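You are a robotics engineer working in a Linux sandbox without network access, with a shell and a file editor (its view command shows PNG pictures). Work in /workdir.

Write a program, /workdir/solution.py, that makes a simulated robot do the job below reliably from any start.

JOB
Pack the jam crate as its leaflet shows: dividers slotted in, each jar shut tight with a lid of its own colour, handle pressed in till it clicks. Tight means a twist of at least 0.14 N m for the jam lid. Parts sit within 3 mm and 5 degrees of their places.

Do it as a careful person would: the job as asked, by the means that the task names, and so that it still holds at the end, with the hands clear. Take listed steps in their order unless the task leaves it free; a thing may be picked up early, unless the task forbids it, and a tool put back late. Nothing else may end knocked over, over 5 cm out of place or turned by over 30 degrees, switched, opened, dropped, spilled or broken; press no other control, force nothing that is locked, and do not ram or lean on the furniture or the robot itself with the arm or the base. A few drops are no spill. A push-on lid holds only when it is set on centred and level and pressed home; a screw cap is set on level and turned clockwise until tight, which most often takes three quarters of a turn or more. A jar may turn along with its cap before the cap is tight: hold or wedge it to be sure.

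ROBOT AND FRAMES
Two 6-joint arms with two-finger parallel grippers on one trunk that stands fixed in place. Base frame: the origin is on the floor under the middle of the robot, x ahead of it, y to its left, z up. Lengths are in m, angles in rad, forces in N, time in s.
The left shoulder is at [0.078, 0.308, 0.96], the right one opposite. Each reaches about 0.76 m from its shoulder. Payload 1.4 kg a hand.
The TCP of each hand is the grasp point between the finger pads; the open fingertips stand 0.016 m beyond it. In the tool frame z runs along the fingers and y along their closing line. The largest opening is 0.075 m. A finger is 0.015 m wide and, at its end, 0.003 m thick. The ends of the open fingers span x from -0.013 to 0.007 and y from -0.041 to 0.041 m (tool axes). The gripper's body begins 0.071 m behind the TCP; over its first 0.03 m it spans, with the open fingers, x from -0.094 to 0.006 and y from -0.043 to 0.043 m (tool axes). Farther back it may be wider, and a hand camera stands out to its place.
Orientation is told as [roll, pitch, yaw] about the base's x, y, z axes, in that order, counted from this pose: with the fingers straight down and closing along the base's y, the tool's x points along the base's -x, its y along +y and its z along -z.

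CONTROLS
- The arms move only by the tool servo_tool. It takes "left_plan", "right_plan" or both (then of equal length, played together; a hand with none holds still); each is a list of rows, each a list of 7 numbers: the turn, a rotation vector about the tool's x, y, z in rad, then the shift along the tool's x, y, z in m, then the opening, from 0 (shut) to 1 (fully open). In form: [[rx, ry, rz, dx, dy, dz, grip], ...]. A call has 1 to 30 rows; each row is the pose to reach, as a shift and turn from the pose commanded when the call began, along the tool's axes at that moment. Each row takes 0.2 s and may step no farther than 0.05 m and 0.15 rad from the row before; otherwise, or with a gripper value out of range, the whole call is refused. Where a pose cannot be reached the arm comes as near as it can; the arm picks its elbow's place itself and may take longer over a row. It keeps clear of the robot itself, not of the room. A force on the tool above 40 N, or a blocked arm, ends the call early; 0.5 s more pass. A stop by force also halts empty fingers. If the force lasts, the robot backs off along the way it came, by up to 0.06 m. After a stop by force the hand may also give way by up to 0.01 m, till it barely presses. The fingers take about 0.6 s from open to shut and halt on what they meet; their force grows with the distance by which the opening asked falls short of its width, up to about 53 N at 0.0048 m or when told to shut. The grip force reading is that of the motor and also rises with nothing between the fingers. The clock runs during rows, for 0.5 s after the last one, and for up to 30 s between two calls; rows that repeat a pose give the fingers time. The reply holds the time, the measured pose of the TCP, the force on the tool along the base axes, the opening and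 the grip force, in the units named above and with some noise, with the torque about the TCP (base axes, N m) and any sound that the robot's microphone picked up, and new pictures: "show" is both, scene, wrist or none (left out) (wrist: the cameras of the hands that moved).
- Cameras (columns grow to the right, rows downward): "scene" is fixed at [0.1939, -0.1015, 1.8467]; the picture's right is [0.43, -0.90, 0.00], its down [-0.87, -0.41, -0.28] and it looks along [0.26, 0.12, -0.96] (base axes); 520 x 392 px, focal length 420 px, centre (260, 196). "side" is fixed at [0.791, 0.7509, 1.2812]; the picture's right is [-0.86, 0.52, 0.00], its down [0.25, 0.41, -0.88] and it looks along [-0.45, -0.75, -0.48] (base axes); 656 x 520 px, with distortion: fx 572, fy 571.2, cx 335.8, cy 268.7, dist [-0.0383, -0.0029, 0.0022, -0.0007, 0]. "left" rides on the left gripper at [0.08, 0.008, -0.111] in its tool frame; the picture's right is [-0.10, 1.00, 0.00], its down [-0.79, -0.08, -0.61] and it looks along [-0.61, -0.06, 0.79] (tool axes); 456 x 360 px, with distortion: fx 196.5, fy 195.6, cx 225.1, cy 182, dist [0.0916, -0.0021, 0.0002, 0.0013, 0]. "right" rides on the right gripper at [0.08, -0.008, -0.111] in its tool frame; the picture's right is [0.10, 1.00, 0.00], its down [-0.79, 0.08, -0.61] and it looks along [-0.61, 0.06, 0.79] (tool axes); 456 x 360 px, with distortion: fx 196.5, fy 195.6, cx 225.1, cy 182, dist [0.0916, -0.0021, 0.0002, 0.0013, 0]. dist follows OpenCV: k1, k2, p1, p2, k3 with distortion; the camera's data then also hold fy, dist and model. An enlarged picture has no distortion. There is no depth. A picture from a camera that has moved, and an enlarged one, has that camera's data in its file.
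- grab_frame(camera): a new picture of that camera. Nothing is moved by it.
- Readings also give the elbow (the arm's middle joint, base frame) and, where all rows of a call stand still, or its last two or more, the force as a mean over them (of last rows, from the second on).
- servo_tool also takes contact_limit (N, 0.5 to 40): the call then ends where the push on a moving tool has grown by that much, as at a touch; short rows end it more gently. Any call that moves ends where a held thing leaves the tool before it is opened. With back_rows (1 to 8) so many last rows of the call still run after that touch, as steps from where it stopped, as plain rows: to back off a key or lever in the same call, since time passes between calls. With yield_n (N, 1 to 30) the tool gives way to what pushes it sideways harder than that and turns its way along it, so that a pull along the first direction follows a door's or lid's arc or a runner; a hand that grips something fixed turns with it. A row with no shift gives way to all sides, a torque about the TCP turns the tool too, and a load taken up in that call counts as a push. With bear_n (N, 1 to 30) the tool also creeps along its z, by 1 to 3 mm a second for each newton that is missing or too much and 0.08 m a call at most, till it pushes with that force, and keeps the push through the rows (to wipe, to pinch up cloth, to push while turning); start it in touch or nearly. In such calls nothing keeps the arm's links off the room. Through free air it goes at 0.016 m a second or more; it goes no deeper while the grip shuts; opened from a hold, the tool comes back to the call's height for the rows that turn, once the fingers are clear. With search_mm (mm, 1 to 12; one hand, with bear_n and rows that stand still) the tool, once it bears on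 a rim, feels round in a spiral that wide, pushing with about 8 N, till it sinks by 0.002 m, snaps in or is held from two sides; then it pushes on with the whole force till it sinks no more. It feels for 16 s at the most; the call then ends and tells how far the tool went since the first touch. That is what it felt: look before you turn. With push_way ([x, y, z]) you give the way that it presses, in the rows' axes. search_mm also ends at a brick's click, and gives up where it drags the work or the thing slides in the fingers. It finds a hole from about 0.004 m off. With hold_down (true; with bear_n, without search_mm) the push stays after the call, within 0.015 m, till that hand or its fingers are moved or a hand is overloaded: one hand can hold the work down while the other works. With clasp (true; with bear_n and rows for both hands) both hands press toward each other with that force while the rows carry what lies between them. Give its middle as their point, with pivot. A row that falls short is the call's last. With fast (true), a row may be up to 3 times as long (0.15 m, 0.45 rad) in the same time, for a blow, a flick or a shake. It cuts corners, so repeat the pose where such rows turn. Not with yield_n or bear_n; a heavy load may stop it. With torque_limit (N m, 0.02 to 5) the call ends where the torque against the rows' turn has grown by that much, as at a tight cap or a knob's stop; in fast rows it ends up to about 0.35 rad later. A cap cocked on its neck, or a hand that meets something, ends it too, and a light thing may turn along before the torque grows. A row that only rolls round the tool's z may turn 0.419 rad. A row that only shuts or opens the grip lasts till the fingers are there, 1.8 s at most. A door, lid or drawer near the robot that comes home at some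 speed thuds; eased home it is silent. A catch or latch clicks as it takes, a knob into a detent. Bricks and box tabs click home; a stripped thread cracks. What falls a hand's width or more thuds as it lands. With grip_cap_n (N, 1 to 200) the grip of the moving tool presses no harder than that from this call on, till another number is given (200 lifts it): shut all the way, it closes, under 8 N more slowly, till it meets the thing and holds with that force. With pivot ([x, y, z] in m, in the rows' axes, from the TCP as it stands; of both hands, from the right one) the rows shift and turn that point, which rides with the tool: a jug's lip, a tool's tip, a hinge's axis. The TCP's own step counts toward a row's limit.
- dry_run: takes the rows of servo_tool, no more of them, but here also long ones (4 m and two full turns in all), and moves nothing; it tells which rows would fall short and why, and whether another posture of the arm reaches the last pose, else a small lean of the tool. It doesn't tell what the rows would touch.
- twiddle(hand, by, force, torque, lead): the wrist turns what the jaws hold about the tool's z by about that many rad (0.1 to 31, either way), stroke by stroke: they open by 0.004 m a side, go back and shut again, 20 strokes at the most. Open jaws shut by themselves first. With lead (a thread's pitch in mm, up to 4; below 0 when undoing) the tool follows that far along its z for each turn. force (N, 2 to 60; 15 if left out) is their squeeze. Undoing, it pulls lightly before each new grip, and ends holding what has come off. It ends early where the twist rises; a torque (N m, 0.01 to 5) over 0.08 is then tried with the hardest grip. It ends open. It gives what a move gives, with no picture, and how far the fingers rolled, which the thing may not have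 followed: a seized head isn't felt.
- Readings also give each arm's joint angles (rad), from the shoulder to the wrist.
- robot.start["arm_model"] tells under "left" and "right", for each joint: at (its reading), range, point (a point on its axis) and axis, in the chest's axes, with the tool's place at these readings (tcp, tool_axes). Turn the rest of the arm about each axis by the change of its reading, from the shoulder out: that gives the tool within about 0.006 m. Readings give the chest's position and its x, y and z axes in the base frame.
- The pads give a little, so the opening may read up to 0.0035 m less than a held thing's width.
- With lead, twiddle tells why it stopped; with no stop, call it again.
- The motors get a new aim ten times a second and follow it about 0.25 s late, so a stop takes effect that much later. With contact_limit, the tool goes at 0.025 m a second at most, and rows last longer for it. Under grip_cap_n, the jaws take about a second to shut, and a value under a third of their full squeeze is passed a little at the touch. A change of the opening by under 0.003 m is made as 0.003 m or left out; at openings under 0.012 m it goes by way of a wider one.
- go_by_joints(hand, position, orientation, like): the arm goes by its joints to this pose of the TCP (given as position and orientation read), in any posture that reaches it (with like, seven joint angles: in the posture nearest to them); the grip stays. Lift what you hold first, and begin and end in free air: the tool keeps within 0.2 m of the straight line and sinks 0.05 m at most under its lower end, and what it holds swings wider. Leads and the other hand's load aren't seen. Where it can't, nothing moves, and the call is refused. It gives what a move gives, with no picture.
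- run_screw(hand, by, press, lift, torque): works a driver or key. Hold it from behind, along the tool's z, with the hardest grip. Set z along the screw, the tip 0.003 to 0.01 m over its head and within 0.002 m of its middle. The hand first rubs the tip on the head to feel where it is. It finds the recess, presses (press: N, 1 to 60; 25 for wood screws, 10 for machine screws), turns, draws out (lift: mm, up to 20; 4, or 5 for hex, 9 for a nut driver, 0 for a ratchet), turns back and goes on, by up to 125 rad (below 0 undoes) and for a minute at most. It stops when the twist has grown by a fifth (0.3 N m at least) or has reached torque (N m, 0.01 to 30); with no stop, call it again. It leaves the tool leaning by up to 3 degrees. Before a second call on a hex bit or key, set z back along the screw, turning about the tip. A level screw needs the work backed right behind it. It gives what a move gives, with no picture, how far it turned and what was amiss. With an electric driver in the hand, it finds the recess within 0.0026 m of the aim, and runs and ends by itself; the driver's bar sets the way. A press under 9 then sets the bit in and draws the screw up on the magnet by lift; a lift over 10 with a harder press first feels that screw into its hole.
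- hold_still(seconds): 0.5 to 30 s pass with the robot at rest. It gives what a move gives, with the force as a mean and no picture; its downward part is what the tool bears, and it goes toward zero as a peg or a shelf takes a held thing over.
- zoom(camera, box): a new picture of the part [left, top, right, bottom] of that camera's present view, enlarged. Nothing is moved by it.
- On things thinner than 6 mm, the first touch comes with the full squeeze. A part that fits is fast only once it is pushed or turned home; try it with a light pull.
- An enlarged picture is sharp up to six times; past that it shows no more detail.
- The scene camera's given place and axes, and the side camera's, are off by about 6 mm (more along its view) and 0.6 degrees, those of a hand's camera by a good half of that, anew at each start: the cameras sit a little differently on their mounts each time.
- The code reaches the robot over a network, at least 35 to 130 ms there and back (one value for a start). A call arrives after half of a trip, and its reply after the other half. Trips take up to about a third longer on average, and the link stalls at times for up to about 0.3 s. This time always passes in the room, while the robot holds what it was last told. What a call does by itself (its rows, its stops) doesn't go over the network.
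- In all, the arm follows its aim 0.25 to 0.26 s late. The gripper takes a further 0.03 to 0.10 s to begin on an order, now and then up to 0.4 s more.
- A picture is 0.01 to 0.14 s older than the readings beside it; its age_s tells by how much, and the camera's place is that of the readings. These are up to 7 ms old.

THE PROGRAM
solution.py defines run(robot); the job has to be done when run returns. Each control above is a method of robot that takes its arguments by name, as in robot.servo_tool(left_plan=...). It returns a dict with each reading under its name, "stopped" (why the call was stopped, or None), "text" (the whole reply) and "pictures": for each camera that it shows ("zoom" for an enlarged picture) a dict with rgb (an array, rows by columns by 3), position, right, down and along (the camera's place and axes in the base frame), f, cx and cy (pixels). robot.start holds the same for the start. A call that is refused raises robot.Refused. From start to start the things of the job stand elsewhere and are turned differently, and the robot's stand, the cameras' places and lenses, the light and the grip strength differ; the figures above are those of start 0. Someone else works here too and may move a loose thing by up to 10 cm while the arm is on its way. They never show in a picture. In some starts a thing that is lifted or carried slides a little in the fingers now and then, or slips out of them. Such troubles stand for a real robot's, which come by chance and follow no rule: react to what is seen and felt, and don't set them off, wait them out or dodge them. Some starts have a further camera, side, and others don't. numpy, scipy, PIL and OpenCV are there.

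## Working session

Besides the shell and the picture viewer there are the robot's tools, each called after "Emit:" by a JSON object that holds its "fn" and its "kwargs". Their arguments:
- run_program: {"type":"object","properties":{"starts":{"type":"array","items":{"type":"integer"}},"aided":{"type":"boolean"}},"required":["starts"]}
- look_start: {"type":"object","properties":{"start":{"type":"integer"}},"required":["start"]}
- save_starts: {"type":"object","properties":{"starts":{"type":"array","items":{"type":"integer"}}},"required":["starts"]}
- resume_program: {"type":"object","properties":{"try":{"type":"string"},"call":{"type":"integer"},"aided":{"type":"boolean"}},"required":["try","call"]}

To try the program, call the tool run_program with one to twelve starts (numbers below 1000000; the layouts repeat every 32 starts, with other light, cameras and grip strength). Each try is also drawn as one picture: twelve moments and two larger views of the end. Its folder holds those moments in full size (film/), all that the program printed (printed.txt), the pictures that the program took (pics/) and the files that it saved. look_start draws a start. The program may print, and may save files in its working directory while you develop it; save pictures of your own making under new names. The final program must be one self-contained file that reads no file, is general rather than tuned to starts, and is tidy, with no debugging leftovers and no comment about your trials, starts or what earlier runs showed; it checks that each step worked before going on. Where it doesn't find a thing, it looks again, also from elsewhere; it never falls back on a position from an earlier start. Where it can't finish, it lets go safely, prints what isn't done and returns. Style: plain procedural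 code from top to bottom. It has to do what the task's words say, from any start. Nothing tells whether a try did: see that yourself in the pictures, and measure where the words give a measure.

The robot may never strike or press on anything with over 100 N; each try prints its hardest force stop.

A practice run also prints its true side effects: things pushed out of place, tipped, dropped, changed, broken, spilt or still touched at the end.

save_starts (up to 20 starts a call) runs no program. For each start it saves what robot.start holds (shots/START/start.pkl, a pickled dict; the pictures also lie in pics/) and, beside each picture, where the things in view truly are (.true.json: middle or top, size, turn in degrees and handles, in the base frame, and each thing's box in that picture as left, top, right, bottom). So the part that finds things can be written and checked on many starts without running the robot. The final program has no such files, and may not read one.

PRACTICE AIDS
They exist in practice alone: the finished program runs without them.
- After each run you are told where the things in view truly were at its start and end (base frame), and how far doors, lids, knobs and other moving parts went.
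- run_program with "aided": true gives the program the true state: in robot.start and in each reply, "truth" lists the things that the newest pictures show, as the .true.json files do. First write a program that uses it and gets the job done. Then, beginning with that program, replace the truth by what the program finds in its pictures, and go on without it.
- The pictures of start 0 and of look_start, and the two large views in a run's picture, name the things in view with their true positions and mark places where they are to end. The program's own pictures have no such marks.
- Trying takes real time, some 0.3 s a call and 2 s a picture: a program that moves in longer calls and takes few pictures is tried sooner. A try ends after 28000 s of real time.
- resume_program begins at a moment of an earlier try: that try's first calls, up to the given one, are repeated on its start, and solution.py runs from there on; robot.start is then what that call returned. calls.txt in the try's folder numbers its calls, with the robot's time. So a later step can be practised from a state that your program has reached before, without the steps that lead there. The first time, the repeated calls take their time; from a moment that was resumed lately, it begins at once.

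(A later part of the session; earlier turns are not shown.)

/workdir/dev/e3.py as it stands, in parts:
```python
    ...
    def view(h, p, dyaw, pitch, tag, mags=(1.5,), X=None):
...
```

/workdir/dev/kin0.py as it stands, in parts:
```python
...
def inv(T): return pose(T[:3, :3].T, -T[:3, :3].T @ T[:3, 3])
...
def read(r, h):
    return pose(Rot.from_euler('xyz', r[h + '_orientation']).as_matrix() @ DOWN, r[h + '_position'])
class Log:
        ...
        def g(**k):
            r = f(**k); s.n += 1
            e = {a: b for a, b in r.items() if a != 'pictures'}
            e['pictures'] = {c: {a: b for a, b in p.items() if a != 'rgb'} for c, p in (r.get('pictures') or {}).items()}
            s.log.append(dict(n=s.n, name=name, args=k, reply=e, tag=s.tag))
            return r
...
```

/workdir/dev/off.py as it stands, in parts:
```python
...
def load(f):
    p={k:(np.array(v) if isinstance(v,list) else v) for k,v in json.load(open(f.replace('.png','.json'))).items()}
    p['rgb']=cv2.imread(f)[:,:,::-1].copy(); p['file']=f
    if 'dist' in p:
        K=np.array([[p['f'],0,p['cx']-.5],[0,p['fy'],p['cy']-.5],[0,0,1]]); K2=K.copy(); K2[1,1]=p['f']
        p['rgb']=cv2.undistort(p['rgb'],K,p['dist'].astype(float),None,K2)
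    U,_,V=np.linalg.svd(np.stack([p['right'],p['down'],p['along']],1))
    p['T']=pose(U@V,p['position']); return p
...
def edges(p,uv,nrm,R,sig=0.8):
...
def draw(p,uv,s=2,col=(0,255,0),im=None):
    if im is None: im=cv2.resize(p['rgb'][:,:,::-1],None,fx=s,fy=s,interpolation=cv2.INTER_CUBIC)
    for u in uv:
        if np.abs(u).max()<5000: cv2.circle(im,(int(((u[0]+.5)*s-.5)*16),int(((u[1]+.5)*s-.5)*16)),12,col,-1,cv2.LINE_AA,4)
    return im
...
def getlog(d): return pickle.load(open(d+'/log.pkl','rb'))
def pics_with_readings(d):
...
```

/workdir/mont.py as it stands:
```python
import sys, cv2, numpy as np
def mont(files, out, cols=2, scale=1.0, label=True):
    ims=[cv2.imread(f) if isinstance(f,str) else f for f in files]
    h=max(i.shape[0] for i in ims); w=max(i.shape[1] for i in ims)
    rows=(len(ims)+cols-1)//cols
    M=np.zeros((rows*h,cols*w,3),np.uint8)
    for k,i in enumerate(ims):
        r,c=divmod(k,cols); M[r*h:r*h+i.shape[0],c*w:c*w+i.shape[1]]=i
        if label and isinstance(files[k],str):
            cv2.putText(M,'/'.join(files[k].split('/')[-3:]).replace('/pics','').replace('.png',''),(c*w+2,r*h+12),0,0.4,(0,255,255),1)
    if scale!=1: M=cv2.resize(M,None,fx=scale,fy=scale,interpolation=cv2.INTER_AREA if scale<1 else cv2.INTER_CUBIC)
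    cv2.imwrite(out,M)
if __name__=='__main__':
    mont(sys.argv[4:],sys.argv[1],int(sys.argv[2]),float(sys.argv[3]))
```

View /workdir/v/a.png

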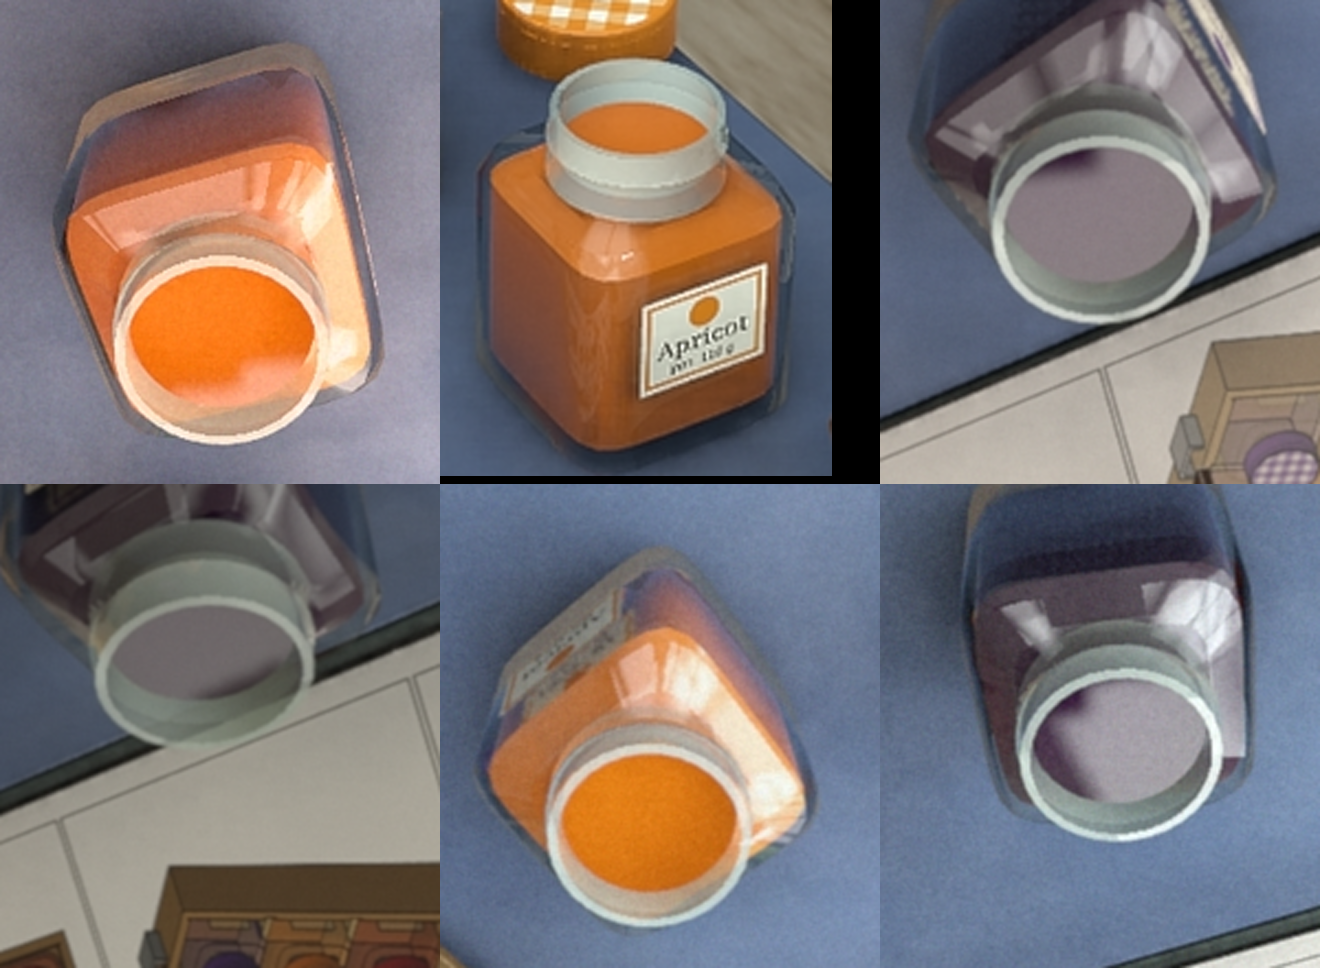

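```bash
cd /workdir; mkdir -p src; cat > src/a_base.py <<'EOF'
"""Packs the jam crate: dividers, jars, lids and handle, in the order of the leaflet.

Every part is found by fitting the edges of its model to camera pictures. The fits feed one
Kalman filter that holds the poses of the parts, the cameras and the hands' true poses.
Lengths are in m and angles in rad, unless a name or comment says mm.
"""
import itertools

import cv2
import numpy as np
from scipy.spatial.transform import Rotation

MM = 0.001
DEG = np.pi / 180
TABLE_Z = 0.74
HANDS = ("left", "right")
UP = np.array([0.0, 0.0, 1.0])
FINGERS_DOWN = np.diag([-1.0, 1.0, -1.0])


# ---------------------------------------------------------------- poses

def unit(v):
    return v / np.maximum(np.linalg.norm(v, axis=-1, keepdims=True), 1e-12)


def wrap(angle, period=2 * np.pi):
    return (angle + period / 2) % period - period / 2


def turn(vector):
    return Rotation.from_rotvec(vector).as_matrix()


def pose(rotation=np.eye(3), position=(0, 0, 0)):
    matrix = np.eye(4)
    matrix[:3, :3], matrix[:3, 3] = rotation, position
    return matrix


def shift(x=0.0, y=0.0, z=0.0):
    return pose(position=(x, y, z))


def upright(position, yaw=0.0):
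    return pose(turn(yaw * UP), position)


def inverse(matrix):
    return pose(matrix[:3, :3].T, -matrix[:3, :3].T @ matrix[:3, 3])


def carry(matrix, points):
    return np.asarray(points) @ matrix[:3, :3].T + matrix[:3, 3]


def from_twist(twist):
    return pose(turn(twist[:3]), twist[3:])


def to_twist(matrix):
    return np.r_[Rotation.from_matrix(matrix[:3, :3]).as_rotvec(), matrix[:3, 3]]


def adjoint(matrix):
    """Carries a small twist (turn, shift) from the frame of matrix into its parent frame."""
    rotation = matrix[:3, :3]
    return np.block([[rotation, np.zeros((3, 3))], [np.cross(matrix[:3, 3], rotation.T).T, rotation]])


def yaw_of(matrix):
    return np.arctan2(matrix[1, 0], matrix[0, 0])


def tilt_of(matrix):
    return np.arccos(np.clip(matrix[2, 2], -1, 1))


def tool_pose(position, yaw=0.0, pitch=0.0):
    """The fingers point down, leaning by pitch toward the heading yaw; the camera trails behind."""
    return pose(turn(yaw * UP) @ turn([0, -pitch, 0]) @ FINGERS_DOWN, position)


EOF
cat > src/b_solids.py <<'EOF'
# ---------------------------------------------------------------- models made of convex solids

def solid(rings, colour, crease=0.5, weight=1.0, opaque=True, spacing=6 * MM):
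    """A convex solid lofted through rings of corners (mm), with sample points on its edges.

    An edge counts with weight where it is an outline, and with crease where both its faces show.
    """
    rings = np.array(rings, float) * MM
    ahead = np.roll(rings, -1, 1)
    middle = rings.mean((0, 1))
    along = ahead - rings
    sides = unit(np.cross(along[:-1] + along[1:], rings[1:] - rings[:-1]))
    cap = unit(np.cross(rings[0] - rings[0].mean(0), along[0]).sum(0))
    faces = np.concatenate([np.broadcast_to(cap, rings[:1].shape), sides, np.broadcast_to(cap, rings[:1].shape)])
    on_face = np.concatenate([rings[:1], rings[:-1], rings[-1:]])
    faces = faces * np.sign(((on_face - middle) * faces).sum(-1, keepdims=True))
    groups = [(rings, ahead, faces[:-1], faces[1:]), (rings[:-1], rings[1:], faces[1:-1], np.roll(faces[1:-1], 1, 1))]
    start, end, first, second = (np.concatenate([g[k].reshape(-1, 3) for g in groups]) for k in range(4))
    counts = np.maximum(1, np.linalg.norm(end - start, axis=1) / spacing + 0.37).astype(int)
    edge = np.repeat(np.arange(len(counts)), counts)
    share = np.concatenate([(np.arange(n) + 0.5) / n for n in counts])[:, None]
    planes = np.c_[faces.reshape(-1, 3), (faces * on_face).sum(-1).ravel()]
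    sharp = (first * second).sum(1)[edge] < 0.8
    return {"point": start[edge] + share * (end - start)[edge], "tangent": unit(end - start)[edge],
            "first": first[edge], "second": second[edge], "crease": crease * sharp,
            "weight": np.full(len(edge), weight), "colour": np.tile(np.log(np.add(colour, 15.0)), (len(edge), 1)),
            "planes": np.unique(planes.round(7), axis=0), "corners": rings.reshape(-1, 3), "opaque": opaque}


def depth_outside(part, points):
    """How far points lie outside a solid (below zero inside it)."""
    return (points @ part["planes"][:, :3].T - part["planes"][:, 3]).max(-1)


def assemble(solids):
    """Joins solids to a model, leaving out the edges that are buried or lie in flush joints."""
    keys = ("point", "tangent", "first", "second", "crease", "weight", "colour")
    model = {key: np.concatenate([part[key] for part in solids]) for key in keys}
    first, second = model["first"], model["second"]

    def filled(offset):
        probe = model["point"] + 0.1 * MM * offset
        return np.any([depth_outside(part, probe) < 0 for part in solids if part["opaque"]], axis=0)

    past_first, past_second = (filled(unit(a - b * (a * b).sum(1, keepdims=True)) - 0.3 * b)
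                               for a, b in ((second, first), (first, second)))
    beyond = filled(first + second)
    keep = (past_first == beyond) & ~past_second | (past_second == beyond) & ~past_first
    model["hollow"] = beyond
    model = {key: value[keep] for key, value in model.items()}
    model["solids"] = solids
    return model


def slab(outline, axis, low, high, colour, **look):
    """A flat outline drawn out along an axis from low to high."""
    return solid([np.insert(np.array(outline, float), axis, level, axis=1) for level in (low, high)], colour, **look)


def block(xs, ys, zs, colour, **look):
    return slab([(xs[0], ys[0]), (xs[1], ys[0]), (xs[1], ys[1]), (xs[0], ys[1])], 2, *zs, colour, **look)


def circle(radius, count=40):
    angles = np.arange(count) * 2 * np.pi / count
    return radius * np.c_[np.cos(angles), np.sin(angles)]


def rounded_square(half, radius):
    angles = (np.arange(4)[:, None] + np.linspace(0, 1, 4)).ravel() * np.pi / 2
    centres = np.repeat([(1, 1), (-1, 1), (-1, -1), (1, -1)], 4, axis=0) * (half - radius)
    return centres + radius * np.c_[np.cos(angles), np.sin(angles)]


def stack(levels, colour, **look):
    """A solid through (outline, height) levels."""
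    return solid([np.insert(outline, 2, height, axis=1) for outline, height in levels], colour, **look)


def ray_span(part, origins, directions):
    """Where rays enter and leave a solid; they miss it where the first exceeds the second."""
    normals, offsets = part["planes"][:, :3], part["planes"][:, 3]
    rate = directions @ normals.T
    reach = (offsets - origins @ normals.T) / np.where(np.abs(rate) < 1e-12, 1e-12, rate)
    return np.where(rate < 0, reach, -np.inf).max(-1), np.where(rate >= 0, reach, np.inf).min(-1)


EOF
cat > src/d_fit.py <<'EOF'
# ---------------------------------------------------------------- fitting a model's edges to a picture

def project(view, points):
    """Pixel places of points given in the camera's frame."""
    return points[..., :2] / np.maximum(points[..., 2:], 1e-4) * view["f"] + view["centre"]


def sample(image, places):
    places = places.astype(np.float32)
    return cv2.remap(image, places[..., 0], places[..., 1], cv2.INTER_LINEAR, borderMode=cv2.BORDER_REPLICATE)


def visible_edges(view, model, placed, others):
    """The edge points of a model that show, each with the change of colour expected across it.

    placed is the model's pose in the camera's frame, others lists (model, pose) of the things around.
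    """
    eye = inverse(placed)[:3, 3]
    ray = model["point"] - eye
    front, back = (ray * model["first"]).sum(1) < 0, (ray * model["second"]).sum(1) < 0
    outline = (front != back) & ~model["hollow"]
    weight = np.where(outline, model["weight"], model["crease"]) * (front | back)
    points = carry(placed, model["point"])
    places = project(view, points)
    inside = (places > 4).all(1) & (places < np.array(view["image"].shape[1::-1]) - 5).all(1)
    index = np.flatnonzero((weight > 0) & inside & (points[:, 2] > 0.02))
    outward = unit(model["first"] + model["second"])[index]
    behind = np.tile(np.log(np.add(BLUE, 15.0)), (len(index), 1))
    nearest = np.full(len(index), np.inf)
    seen = np.ones(len(index), bool)
    probe = carry(placed, model["point"][index] + 0.3 * MM * outward)
    for thing, where in [(model, placed)] + others:
        to_thing = inverse(where)
        for part in thing["solids"]:
            box = project(view, carry(where, part["corners"]))
            near = np.flatnonzero(((places[index] > box.min(0) - 6) & (places[index] < box.max(0) + 6)).all(1))
            if not part["opaque"] or not len(near):
                continue
            for offset in [0.0] if thing is model else [0.0, 1.5 * MM, -1.5 * MM]:
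                rays = (probe[near] + offset * outward[near] @ placed[:3, :3].T) @ where[:3, :3]
                enter, leave = ray_span(part, to_thing[:3, 3], rays)
                hit = (enter < leave) & (leave > 0)
                seen[near] &= ~(hit & (enter < (0.993 if thing is model else 0.97)))
                closer = near[hit & (enter < nearest[near]) & (offset == 0)]
                nearest[closer], behind[closer] = enter[np.searchsorted(near, closer)], part["colour"][0]
    contrast = (behind - model["colour"][index]) * outline[index, None]
    contrast = contrast - 0.7 * contrast.mean(1, keepdims=True)
    signed = np.linalg.norm(contrast, axis=1) > 0.2
    weight = np.where(signed, weight[index], np.minimum(weight[index], 0.5))
    return index[seen], (unit(contrast) * signed[:, None])[seen], weight[seen]


def edge_candidates(view, places, normals, cues, reach):
    """Offsets (px) and strengths of the likeliest picture edges along each normal."""
    steps = np.arange(-reach - 2, reach + 3)
    line = places[:, None] + steps[:, None] * normals[:, None]
    sideways = 1.5 * normals[:, None, ::-1] * [-1, 1]
    strips = [sample(view["image"], line + k * sideways) for k in (-1, 0, 1)]
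    profile = sum(strips) / 3
    slope = np.linalg.norm(profile[:, 2:] - profile[:, :-2], axis=2)
    before, here, after = slope[:, :-2], slope[:, 1:-1], slope[:, 2:]
    askew = np.linalg.norm(strips[2] - strips[0], axis=2)[:, 2:-2]
    jump = np.log((profile[:, 4:] + 15) / (profile[:, :-4] + 15))
    strength = np.where(cues.any(1)[:, None], (jump * cues[:, None]).sum(2) / 0.16, np.linalg.norm(jump, axis=2) / 0.25)
    strength = np.tanh(strength - 0.2) * ((here >= before) & (here > after) & (here > askew) & (here > 4))
    offsets = steps[2:-2] + 0.5 * (before - after) / np.minimum(before - 2 * here + after, -1e-6)
    best = np.argsort(-strength, axis=1)[:, :3 + reach // 8]
    return np.take_along_axis(offsets, best, 1), np.take_along_axis(strength, best, 1).clip(0)


def edge_equations(view, model, placed, index):
    """Pixel places and outward normals of edge points, and how a twist of the model moves them."""
    points = model["point"][index]
    seen = carry(placed, points)
    places = project(view, seen)
    tangent = unit(project(view, carry(placed, points + 1e-4 * model["tangent"][index])) - places)
    normals = tangent[:, ::-1] * [-1, 1]
    pull = np.c_[normals, -(normals * seen[:, :2]).sum(1) / seen[:, 2]] * view["f"] / seen[:, 2:] @ placed[:3, :3]
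    sign = np.where((pull * (model["first"] + model["second"])[index]).sum(1) < 0, -1.0, 1.0)[:, None]
    return places, normals * sign, np.c_[np.cross(points, pull), pull] * sign


def best_match(rows, offsets, strengths, trust, starts, widths, origin):
    """Robust least squares from many starts at once; origin is where the prior is centred."""
    states = starts
    for width in widths:
        error = offsets - (states @ rows.T)[..., None]
        match = strengths * np.exp(-0.5 * (error / width) ** 2)
        chosen = match.argmax(2)[..., None]
        weights = np.take_along_axis(match, chosen, 2)[..., 0] * trust
        error = np.take_along_axis(error, chosen, 2)[..., 0]
        scores = weights.sum(1) - 0.5 * ((states - origin) ** 2).sum(1)
        weighted = rows.T * (weights / max(1.0, width / 2) ** 2)[:, None]
        information = weighted @ rows
        states = states + np.linalg.solve(information + np.eye(6), weighted @ error[..., None] - (states - origin)[..., None])[..., 0]
    best = scores.argmax()
    return states[best], information[best], weights[best]


def fit_model(view, model, placed, covariance, others):
    """Fits a model whose pose in the camera's frame is known up to a twist of that covariance.

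    Returns the twist found, its information matrix and the share of the edges that agree with it.
    """
    values, vectors = np.linalg.eigh(covariance)
    basis = vectors * np.sqrt(values.clip(1e-12))
    random = np.random.default_rng(0)
    state = np.zeros(6)
    for spread in (1.0, 0.4, 0.1, 0.0):
        now = placed @ from_twist(basis @ state)
        index, cues, weight = visible_edges(view, model, now, others)
        if len(index) < 8:
            return np.zeros(6), np.zeros((6, 6)), 0.0
        places, normals, rows = edge_equations(view, model, now, index)
        rows = rows @ basis
        doubt = spread * np.percentile(np.linalg.norm(rows, axis=1), 80)
        offsets, strengths = edge_candidates(view, places, normals, cues, int(min(4 + 3 * doubt, 70)))
        fine = max(1.0, 0.25 * MM * view["f"] / np.median(carry(now, model["point"][index])[:, 2]))
        starts = random.normal(size=(int(min(1 + 25 * doubt, 160)), 6)) * spread
        starts[0] = 0
        widths = np.geomspace(max(fine, doubt / 2.5), fine * (1 + spread), 9)
        trust = weight / fine ** 2 * min(0.5, 50 / weight.sum())
        step, information, agreed = best_match(rows, offsets, strengths, trust, starts, widths, -state)
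        state = state + step
    to_state = np.linalg.inv(basis)
    return basis @ state, to_state.T @ information @ to_state, agreed.sum() / trust.sum()


EOF
cat > dev/shapes.py <<'EOF'
BLUE = (85, 105, 145)
PINE, BIRCH, WALNUT, GREY, STEEL = (205, 160, 100), (215, 190, 130), (130, 80, 55), (125, 120, 100), (200, 200, 200)
GLASS, BLACK = (185, 190, 185), (55, 55, 58)
JAMS = {"red": (170, 45, 50), "orange": (215, 125, 50), "purple": (75, 55, 75)}
CLOTHS = {"red": (190, 70, 75), "orange": (220, 150, 70), "purple": (125, 85, 160)}
G_CRATE=dict(a=90.6,b=62.5,h=40,ia=83.6,ib=55.4,fl=4,gw=2.35,gx=28.5,so=100.6,sw=13,st=2.5,sz=33.8,sz0=12)
def crate_model(g=G_CRATE):
    a,b,h,ia,ib,fl,gw,gx=[g[k] for k in 'a b h ia ib fl gw gx'.split()]
    solids = [block((-a, a), (-b, b), (0, fl), PINE)]
    for s in (1, -1):
        solids += [block((-a, a), (s * (ib+2), s * b), (fl, h), PINE), block((s * (ia+2), s * a), (-ib-2, ib+2), (fl, h), PINE)]
        for low, high in ((-ia-2, -gx-gw), (-gx+gw, gx-gw), (gx+gw, ia+2)):
            solids.append(block((low, high), (s * ib, s * (ib+2)), (fl, h), PINE))
        for t in (1, -1):
            solids.append(block((s * ia, s * (ia+2)), (t * gw, t * ib), (fl, h), PINE))
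            solids.append(block((s * a, s * (g['so']-g['st'])), (t * (g['sw']-g['st']), t * g['sw']), (g['sz0'], g['sz']), STEEL, crease=0.3, weight=0.5))
        solids.append(block((s * (g['so']-g['st']), s * g['so']), (-g['sw'], g['sw']), (g['sz0'], g['sz']), STEEL, crease=0.3, weight=0.5))
    return assemble(solids)
G_JAR=dict(jh=22.5,jr=5,jz0=4,jz1=47,ro=17,ri=15,top=66,gh=25,gr=7,gz=47,rb=17.5,bz=59)
def jar_model(c,g=G_JAR):
    jam=JAMS[c]
    return assemble([stack([(rounded_square(g['jh'], g['jr']), z) for z in (g['jz0'], g['jz1'])], jam, crease=1.0, spacing=4*MM),
                     stack([(rounded_square(g['gh'], g['gr']), z) for z in (0, g['gz'])], BLUE, crease=0, weight=0.3, opaque=False),
                     stack([(circle(g['ro']), z) for z in (52, g['top'])], GLASS),
                     stack([(circle(g['ri']), z) for z in (g['top']+.01, g['top']+.02)], GLASS)])
G_LID=dict(r=20,h=14,rt=19,ht=13)
def lid_model(c,g=G_LID):
    return assemble([stack([(circle(g['r']), 0), (circle(g['r']), g['ht']), (circle(g['rt']), g['h'])], CLOTHS[c])])
G_FIN=dict(x0=6,x1=6,x2=6,zt=16,t0=3,xb0=-9,z1=-8,t1=6,xb1=-30,z2=-55,t2=25,xb2=-94,z15=-32,xb15=-55,i0=0,i1=0)
def finger_model(side,g=G_FIN):
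    def ring(z,t,xb,xf,i=0): return [(xf,side*i,z),(xf,side*t,z),(xb,side*min(t,3+0*t),z),(xb,side*i,z)]
    r0=ring(g['zt'],g['t0'],g['xb0'],g['x0'],g['i0']); r1=ring(g['z1'],g['t1'],g['xb1'],g['x1'],g['i1']); r2=ring(g['z2'],g['t2'],g['xb2'],g['x2'])
    return assemble([solid([r0,r1],BLACK,crease=0,spacing=1.5*MM),solid([r1,r2],BLACK,crease=0,spacing=3*MM)])
EOF
cat >> dev/off.py <<'EOF'
def source(*files):
    ns={}
    for f in files: exec(compile(open('/workdir/'+f).read(),f,'exec'),ns)
    return ns
def mkview(p):
    return dict(image=cv2.GaussianBlur(p['rgb'].astype(np.float32),(0,0),0.7),f=p['f'],centre=np.array([p['cx'],p['cy']])-.5,rgb=p['rgb'])
def overlay(S,view,model,C,others=[],s=1,im=None):
    i,cue,w=S['visible_edges'](view,model,C,others)
    uv=S['project'](view,S['carry'](C,model['point'][i])); sg=cue.any(1)
    im=draw(view,uv[sg],s,(0,255,0),im); return draw(view,uv[~sg],s,(255,0,255),im)
EOF
cat > t6.py <<'EOF'
from dev.off import *
import time
S=source('src/a_base.py','src/b_solids.py','dev/shapes.py','src/d_fit.py'); globals().update({k:v for k,v in S.items() if k not in('__builtins__','sample','pose')})
crate=crate_model(); print(len(crate['point']))
F={s:finger_model(s) for s in (1,-1)}
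def mount(d,h):
    L=getlog(d); return inv(read(L['start'],h))@load(f'{d}/pics/000_{h}.png')['T']
def fingers(M,w): return [(F[s],inv(M)@shift(0,s*w/2,0)) for s in (1,-1)]
def true_pose(t): return upright([*t['centre'][:2],t['foot_top_z'][0]],t['yaw']*DEG)
if __name__=='__main__':
  ims=[];out=[]
  for d in sorted(glob.glob('runs/005*')):
    for e in pics_with_readings(d):
        if e['tag']!='crate': continue
        h=e['cam']; M=mount(d,h); p=load(e['file']); v=mkview(p); Tt=p['T']@inv(M)
        Tc=true_pose([t for t in e['truth'] if t['name']=='jam crate'][0])
        C=inv(p['T'])@Tc; B=adjoint(inv(Tc)@Tt); cov=B@np.diag([.04]*3+[.008]*3)**2@B.T
        t0=time.time(); tw,H,q=fit_model(v,crate,C,cov,fingers(M,.075)); C2=C@from_twist(tw)
        E=Tc@inv(C2)@inv(p['T'])
        print(d[-7:],h[0],'q %.2f %.1fs'%(q,time.time()-t0),'tcp',((E@Tt)[:3,3]-Tt[:3,3]).round(4)*1000,'deg',np.degrees(to_twist(E)[:3]).round(1),np.round(e['read'][h+'_joint angles'],1))
        out.append((e,C2,q,M,Tc))
        ims.append(overlay(S,v,crate,C2,fingers(M,.075)))
  pickle.dump(out,open('v/crate.pkl','wb'))
  o=np.argsort([x[2] for x in out]); mont([ims[i] for i in list(o[:5])+[o[-1]]],'v/a.png',3)
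EOF
python3 t6.py
```

```text
744
_start1 r q 0.43 0.1s tcp [-14.8   3.3 -14.7] deg [-3.4  4.8  2.7] [0.4 1.1 0.  0.5 1.4 1.6 0. ]
_start1 r q 0.75 0.1s tcp [ 3.7 -3.  -2.1] deg [-3.8  1.3  1.9] [0.4 0.6 0.  1.5 0.6 1.6 0. ]
_start1 r q 0.76 0.1s tcp [ 2.8 -6.1 -0.8] deg [-2.6  0.9  2.5] [ 0.5  0.8  0.   1.   1.3  1.6 -1.1]
_start1 r q 0.75 0.1s tcp [-4.8 -1.5 -2.7] deg [-2.5  2.4  3.2] [0.3 0.9 0.  1.  1.3 1.6 1.1]
_start1 l q 0.78 0.1s tcp [-3.3  5.1 -5.3] deg [ 3.3  0.3 -1.1] [0.7 1.  0.  0.6 1.  1.6 0. ]
_start1 l q 0.78 0.1s tcp [-3.8  5.9 -6.6] deg [ 3.4  0.5 -1. ] [0.7 1.  0.  0.8 0.9 1.6 0. ]
_start1 l q 0.76 0.1s tcp [-3.3  3.  -3.1] deg [ 2.9  0.2 -1.4] [0.7 1.1 0.  0.6 1.1 1.7 0.4]
_start1 l q 0.78 0.1s tcp [-3.5  5.1 -2.5] deg [ 2.9 -0.3 -1.4] [ 0.7  1.   0.   0.6  1.1  1.4 -0.4]
start10 r q 0.52 0.1s tcp [-11.4  -4.  -11.1] deg [-2.3  5.   1.8] [0.4 1.  0.  0.6 1.4 1.6 0. ]
start10 r q 0.76 0.1s tcp [ 3.2 -3.7  4.8] deg [-2.   1.7  1.6] [0.4 0.5 0.  1.6 0.5 1.6 0. ]
start10 r q 0.77 0.1s tcp [ 0.  -6.9  2.6] deg [-2.   2.1  1.5] [ 0.5  0.7  0.   1.2  1.2  1.6 -1.1]
start10 r q 0.76 0.1s tcp [-2.2 -2.7  2. ] deg [-0.8  2.7  2.1] [0.3 0.7 0.  1.2 1.2 1.6 1.1]
start10 l q 0.80 0.1s tcp [ 3.8 -1.5 -9. ] deg [ 2.7  0.8 -3. ] [0.7 1.  0.  0.6 1.1 1.6 0. ]
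start10 l q 0.79 0.1s tcp [ 6.7 -0.9 -6.5] deg [ 2.8  0.5 -2.9] [0.7 1.  0.  0.9 0.9 1.6 0. ]
start10 l q 0.73 0.1s tcp [ 6.1  1.2 -7.4] deg [ 2.7  1.1 -3. ] [0.7 1.1 0.  0.6 1.2 1.7 0.4]
start10 l q 0.80 0.1s tcp [ 1.8 -2.2 -7.7] deg [ 2.5  0.2 -3.1] [ 0.7  1.   0.   0.6  1.2  1.5 -0.4]
start15 r q 0.19 0.1s tcp [ 3.9 11.7  5.6] deg [ 2.  -1.8 -2.7] [0.3 1.1 0.  0.4 1.5 1.6 0. ]
start15 r q 0.72 0.1s tcp [-6.2  5.  -9.9] deg [ 0.4  0.2 -2.6] [0.4 0.6 0.  1.5 0.6 1.6 0. ]
start15 r q 0.70 0.1s tcp [-5.6  5.8 -5.1] deg [ 0.2 -1.6 -2.8] [ 0.4  0.9  0.   1.   1.3  1.6 -1.1]
start15 r q 0.75 0.1s tcp [ 5.5 -0.3 -6.9] deg [ 0.5 -2.3 -2.3] [0.3 0.9 0.  1.  1.3 1.6 1.1]
start15 l q 0.78 0.1s tcp [-2.4  4.7 -4.7] deg [2.6 1.  1.3] [0.7 1.  0.  0.7 0.9 1.6 0. ]
start15 l q 0.76 0.1s tcp [-2.9  4.9 -4.9] deg [2.8 1.3 1.3] [0.7 1.  0.  0.8 0.7 1.6 0. ]
start15 l q 0.73 0.1s tcp [-1.2  4.1 -3.5] deg [2.4 0.4 1. ] [0.7 1.  0.  0.7 1.  1.8 0.4]
start15 l q 0.79 0.1s tcp [-3.6  5.8 -3.1] deg [2.9 1.1 1.1] [ 0.7  1.   0.   0.7  1.   1.4 -0.4]
_start5 r q 0.82 0.1s tcp [10.1  6.4 17.3] deg [ 2.6 -4.4  1. ] [0.5 1.1 0.  0.4 1.5 1.6 0. ]
_start5 r q 0.75 0.1s tcp [-9.  -3.6 -3.1] deg [-0.7  0.4  1. ] [0.5 0.6 0.  1.5 0.6 1.6 0. ]
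_start5 r q 0.79 0.1s tcp [-1.2  2.6  1.4] deg [ 0.8 -1.4  0.9] [ 0.6  0.9  0.   0.9  1.3  1.6 -1.1]
_start5 r q 0.76 0.1s tcp [0.1 1.1 2.6] deg [ 0.9 -1.3  1.3] [0.4 0.9 0.  0.9 1.3 1.6 1.1]
_start5 l q 0.83 0.1s tcp [-4.9  2.   0.3] deg [0.5 1.2 3.3] [0.6 1.  0.  0.6 1.2 1.6 0. ]
_start5 l q 0.78 0.1s tcp [-5.5  3.4 -1.1] deg [0.5 1.7 3.2] [0.6 0.8 0.  1.2 0.7 1.6 0. ]
_start5 l q 0.77 0.1s tcp [-1.5 -2.2  0.4] deg [-0.2  0.3  2.9] [0.6 1.1 0.  0.6 1.4 1.7 1.2]
_start5 l q 0.79 0.1s tcp [-3.   8.   0.3] deg [1.7 0.1 3.4] [ 0.7  1.1  0.   0.6  1.4  1.4 -1.2]
_start6 r q 0.79 0.1s tcp [1.1 3.3 5.4] deg [ 3.1 -2.3 -1.7] [0.5 1.  0.  0.7 1.5 1.6 0. ]
_start6 r q 0.78 0.1s tcp [-5.1  1.1  4.4] deg [ 2.4 -0.3 -0.4] [0.5 0.5 0.  1.7 0.5 1.6 0. ]
_start6 r q 0.76 0.1s tcp [-3.4  0.6 -0.5] deg [ 2.7 -0.6 -1.9] [ 0.6  0.7  0.   1.2  1.2  1.6 -1.1]
_start6 r q 0.78 0.1s tcp [-3.   1.5  2.9] deg [ 2.7 -1.  -1.4] [0.4 0.7 0.  1.2 1.2 1.6 1.1]
_start6 l q 0.79 0.1s tcp [ 0.9  6.8 -6. ] deg [ 1.   1.1 -0.9] [0.7 1.1 0.  0.4 1.4 1.6 0. ]
_start6 l q 0.79 0.1s tcp [ 1.2  4.4 -4. ] deg [ 1.3  0.9 -1.3] [ 0.7  0.7  0.   1.3  0.6  1.6 -0. ]
_start6 l q 0.75 0.1s tcp [-1.   3.6 -2.7] deg [ 0.6  0.7 -1.2] [0.6 0.9 0.  0.8 1.3 1.6 1.1]
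_start6 l q 0.74 0.1s tcp [ 2.7  2.8 -4. ] deg [ 0.9  0.4 -0.7] [ 0.7  1.   0.   0.8  1.3  1.5 -1.1]
_start7 r q 0.80 0.1s tcp [ -5.4  -7.3 -15.8] deg [-4.3  2.9 -3.1] [0.6 1.1 0.  0.4 1.5 1.6 0. ]
_start7 r q 0.79 0.1s tcp [ 7.2  1.3 -1.3] deg [-1.4  0.6 -3.5] [0.6 0.6 0.  1.5 0.6 1.6 0. ]
_start7 r q 0.76 0.1s tcp [-1.2 -3.9 -2.6] deg [-3.2  0.2 -2.9] [ 0.7  0.8  0.   1.   1.3  1.6 -1.1]
_start7 r q 0.73 0.1s tcp [ 7.3 -8.1 -6.5] deg [-2.2  1.  -2.5] [0.5 0.9 0.  1.  1.3 1.6 1.1]
_start7 l q 0.77 0.1s tcp [-0.1  1.2 -6.2] deg [1.  0.8 5.5] [0.6 1.1 0.  0.4 1.5 1.6 0. ]
_start7 l q 0.79 0.1s tcp [-1.   0.7 -6.8] deg [-0.1  2.1  4.9] [0.6 0.7 0.  1.4 0.6 1.6 0. ]
_start7 l q 0.75 0.1s tcp [ 3.   1.1 -6.6] deg [1.2 0.1 5.1] [0.5 0.9 0.  0.9 1.3 1.6 1.1]
_start7 l q 0.74 0.1s tcp [-3.6  7.  -6.4] deg [ 1.8 -0.1  5.6] [ 0.7  0.9  0.   0.9  1.3  1.6 -1.1]
```

View /workdir/v/a.png

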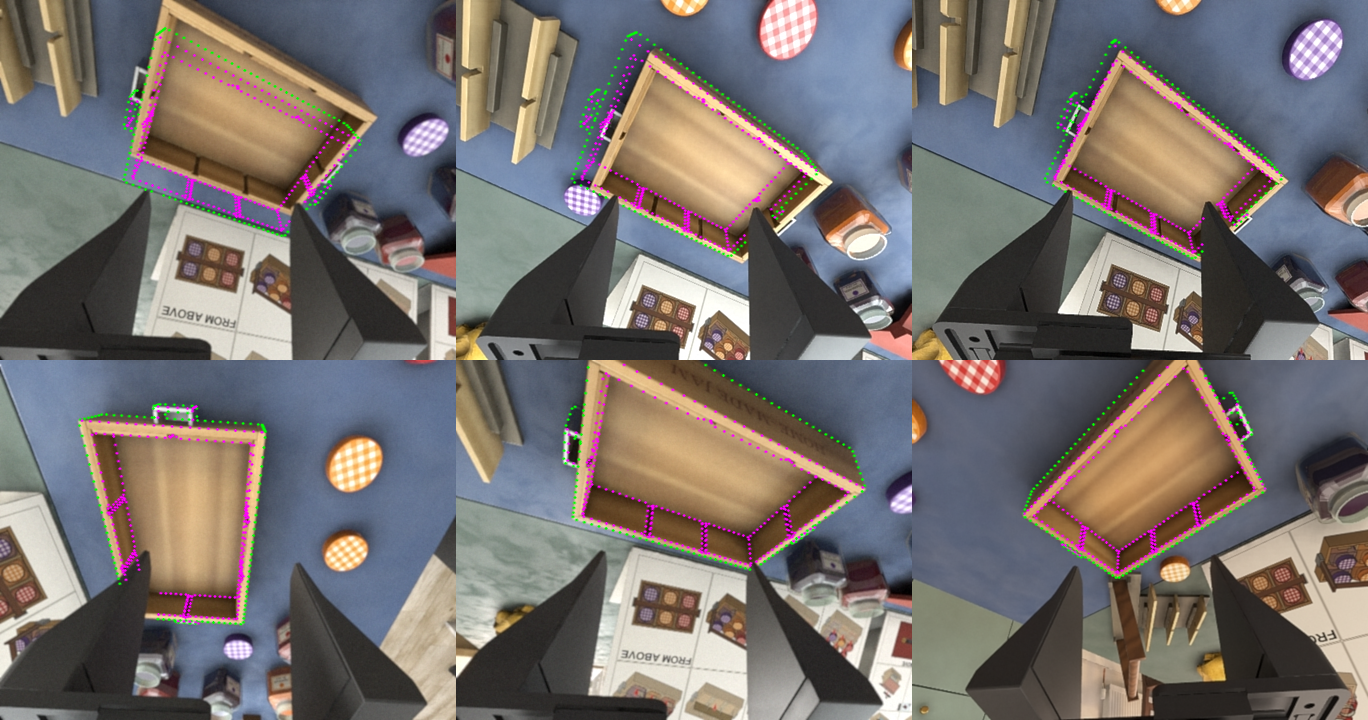

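```bash
cd /workdir
cat > dev/bundle.py <<'EOF'
from t6 import *
def assoc(v,m,C,others,reach):
    i,cue,w=visible_edges(v,m,C,others)
    if len(i)<3: return i,np.zeros((0,2)),np.zeros((0,2)),w,np.zeros((0,6))
    pl,n,rows=edge_equations(v,m,C,i); off,st=edge_candidates(v,pl,n,cue,reach)
    k=(st*np.exp(-.5*(off/(reach*.5))**2)).argmax(1); a=np.arange(len(i))
    return i,n,off[a,k],w*st[a,k],rows
def bundle(items,make,g,free,reaches,prior=3.0):
    """items: dicts with parts=[(view,key,G(model->frame))...], C (frame->camera), cov(6x6 in frame), others(fn)"""
    g=dict(g)
    for reach in reaches:
        keys={p[1] for it in items for p in it['parts']}
        M={k:make(k,g) for k in keys}; dM={}
        for k in keys:
            dM[k]=[]
            for f in free:
                m2=make(k,dict(g,**{f:g[f]+1e-4}))
                dM[k].append((m2['point']-M[k]['point'])/1e-4 if m2['point'].shape==M[k]['point'].shape else M[k]['point']*0)
            dM[k]=np.stack(dM[k],2)
        nf=len(free); A=np.eye(nf)/prior**2; b=np.zeros(nf); per=[]; res=[]
        for it in items:
            Hp=np.linalg.inv(it['cov']); C0=it.setdefault('C0',it['C']); Hcc=Hp.copy(); bc=-Hp@to_twist(inv(C0)@it['C']); Hcg=np.zeros((6,nf)); r_=[]
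            for v,k,G,oth in it['parts']:
                i,n,off,w,rows=assoc(v,M[k],it['C']@G,oth(it['C']),reach)
                if len(i)<3: continue
                Jg=np.einsum('nk,nkf->nf',rows[:,3:],dM[k][i]); Jc=rows@adjoint(inv(G))
                w=w/(1+(off/max(.6,reach/4))**2)
                Hcc+=Jc.T*w@Jc; Hcg+=Jc.T*w@Jg; bc+=Jc.T@(w*off); A+=Jg.T*w@Jg; b+=Jg.T@(w*off); r_.append(off[w>.02])
            Hi=np.linalg.inv(Hcc); A-=Hcg.T@Hi@Hcg; b-=Hcg.T@Hi@bc; per.append((Hi,Hcg,bc)); res+=r_
        dg=np.linalg.solve(A,b)
        for it,(Hi,Hcg,bc) in zip(items,per): it['C']=it['C']@from_twist(Hi@(bc-Hcg@dg))
        for f,d in zip(free,dg): g[f]+=d
    print('median px',np.median(abs(np.concatenate(res))).round(2),{f:round(float(g[f]),2) for f in free})
    print('  sd',np.sqrt(np.diag(np.linalg.inv(A))).round(2))
    return g
EOF
cat > t7.py <<'EOF'
from dev.bundle import *
def both(w,g=G_FIN):
    m=[finger_model(s,g) for s in (1,-1)]
    out={k:np.concatenate([x[k]+([0,s*w/2,0] if k=='point' else 0) if k=='point' else x[k] for x,s in zip(m,(1,-1))]) for k in m[0] if k!='solids'}; out['solids']=[]
    return out
items=[]
cov=np.diag([.004]*3+[.002]*3)**2
for d in sorted(glob.glob('runs/005*')):
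  P=pics_with_readings(d)
  for h in ('left','right'):
    M=mount(d,h); parts=[]
    for e in P:
        if e['tag']=='fingers' and e['cam']==h:
            v=mkview(load(e['file'])); w=e['read'][h+'_grip_width']; w=.075 if w>.07 else .030
            parts+=[(v,s,shift(0,s*w/2,0),lambda C:[]) for s in (1,-1)]
    B=adjoint(M); items.append(dict(parts=parts,C=inv(M),cov=B@cov@B.T,M=M,name=(d,h)))
for s in [0,2,3,4,8,9,11,12,13,14]:
  st=pickle.load(open(f'shots/{s}/start.pkl','rb'))
  for h in ('left','right'):
    p=load(f'shots/{s}/pics/000_{h}.png'); M=inv(read(st,h))@p['T']; v=mkview(p)
    B=adjoint(M); items.append(dict(parts=[(v,s_,shift(0,s_*.0375,0),lambda C:[]) for s_ in (1,-1)],C=inv(M),cov=B@cov@B.T,M=M,name=(s,h)))
def make(k,g):
    m=finger_model(k,g); m['weight']=m['weight']*(m['point'][:,2]>-0.036); m['colour']=m['colour']-0.6; return m
g=dict(G_FIN)
g=bundle(items,make,g,['t0','t1','t2','xb1'],[14,14,10,10,8,8],1)
g=bundle(items,make,g,['zt','t0','t1','t2','xb0','xb1','xb2','z1','i0','x0','x1'],[6,6,5,4,4,3,3,3,3],1)
D=np.array([to_twist(inv(it['M'])@inv(it['C'])) for it in items]); print('mean',D.mean(0)*1000,'sd',D.std(0)*1000); print(D[:12]*1000)
pickle.dump(({it['name']:inv(it['C']) for it in items},g),open('v/mounts.pkl','wb'))
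ims=[]
for it in items[:2]:
  for j in (0,2):
    im=None
    for v,k,G,o in it['parts'][j:j+2]: im=overlay(S,v,make(k,g),it['C']@G,[],1.5,im)
    ims.append(im[80:420])
mont(ims,'v/a.png',2)
EOF
python3 t7.py
```

```text
744
median px 0.46 {'t0': 2.83, 't1': 6.83, 't2': 25.49, 'xb1': -23.11}
  sd [0.04 0.04 0.1  0.16]
median px 0.16 {'zt': 15.96, 't0': 3.12, 't1': 7.71, 't2': 25.45, 'xb0': -7.3, 'xb1': -26.07, 'xb2': -52.42, 'z1': -12.12, 'i0': 0.47, 'x0': 5.13, 'x1': 5.78}
  sd [0.34 0.05 0.08 0.29 0.3  0.3  0.48 0.39 0.04 0.25 0.28]
mean [-0.0625 -0.5265 -0.1517  0.0599  0.11    0.098 ] sd [1.3826 2.0001 2.6794 2.0369 1.9083 4.2051]
[[-0.2759 -2.247   0.0513 -3.8223 -0.9458 -5.1558]
 [-0.2737 -1.1698 -1.1614  0.2953 -1.828  -2.373 ]
 [ 2.0938 -4.1846 -0.5863 -2.2102  0.7987  5.8912]
 [-0.1622  2.4283  1.6647  1.6863  2.57   -3.9093]
 [-1.2356 -2.8006 -4.3899 -2.4342  0.7237 -2.5546]
 [ 0.6088  1.1509  3.2156  2.5314  0.5171  7.8686]
 [ 1.8696 -1.9457 -1.9494 -1.8691 -0.0135 -4.2473]
 [-2.2713  0.0476 -1.28    0.1397  2.6469 -2.9037]
 [-1.3991 -3.5523 -3.1128  1.4873 -0.0203 -0.2985]
 [ 0.4904 -1.8825 -7.2249 -1.7944  0.0662 -2.7355]
 [ 1.069  -4.8785  1.5443  0.0244 -2.3769  3.259 ]
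 [-2.1929 -2.098   2.4672  2.9286  1.963   4.3233]]
```

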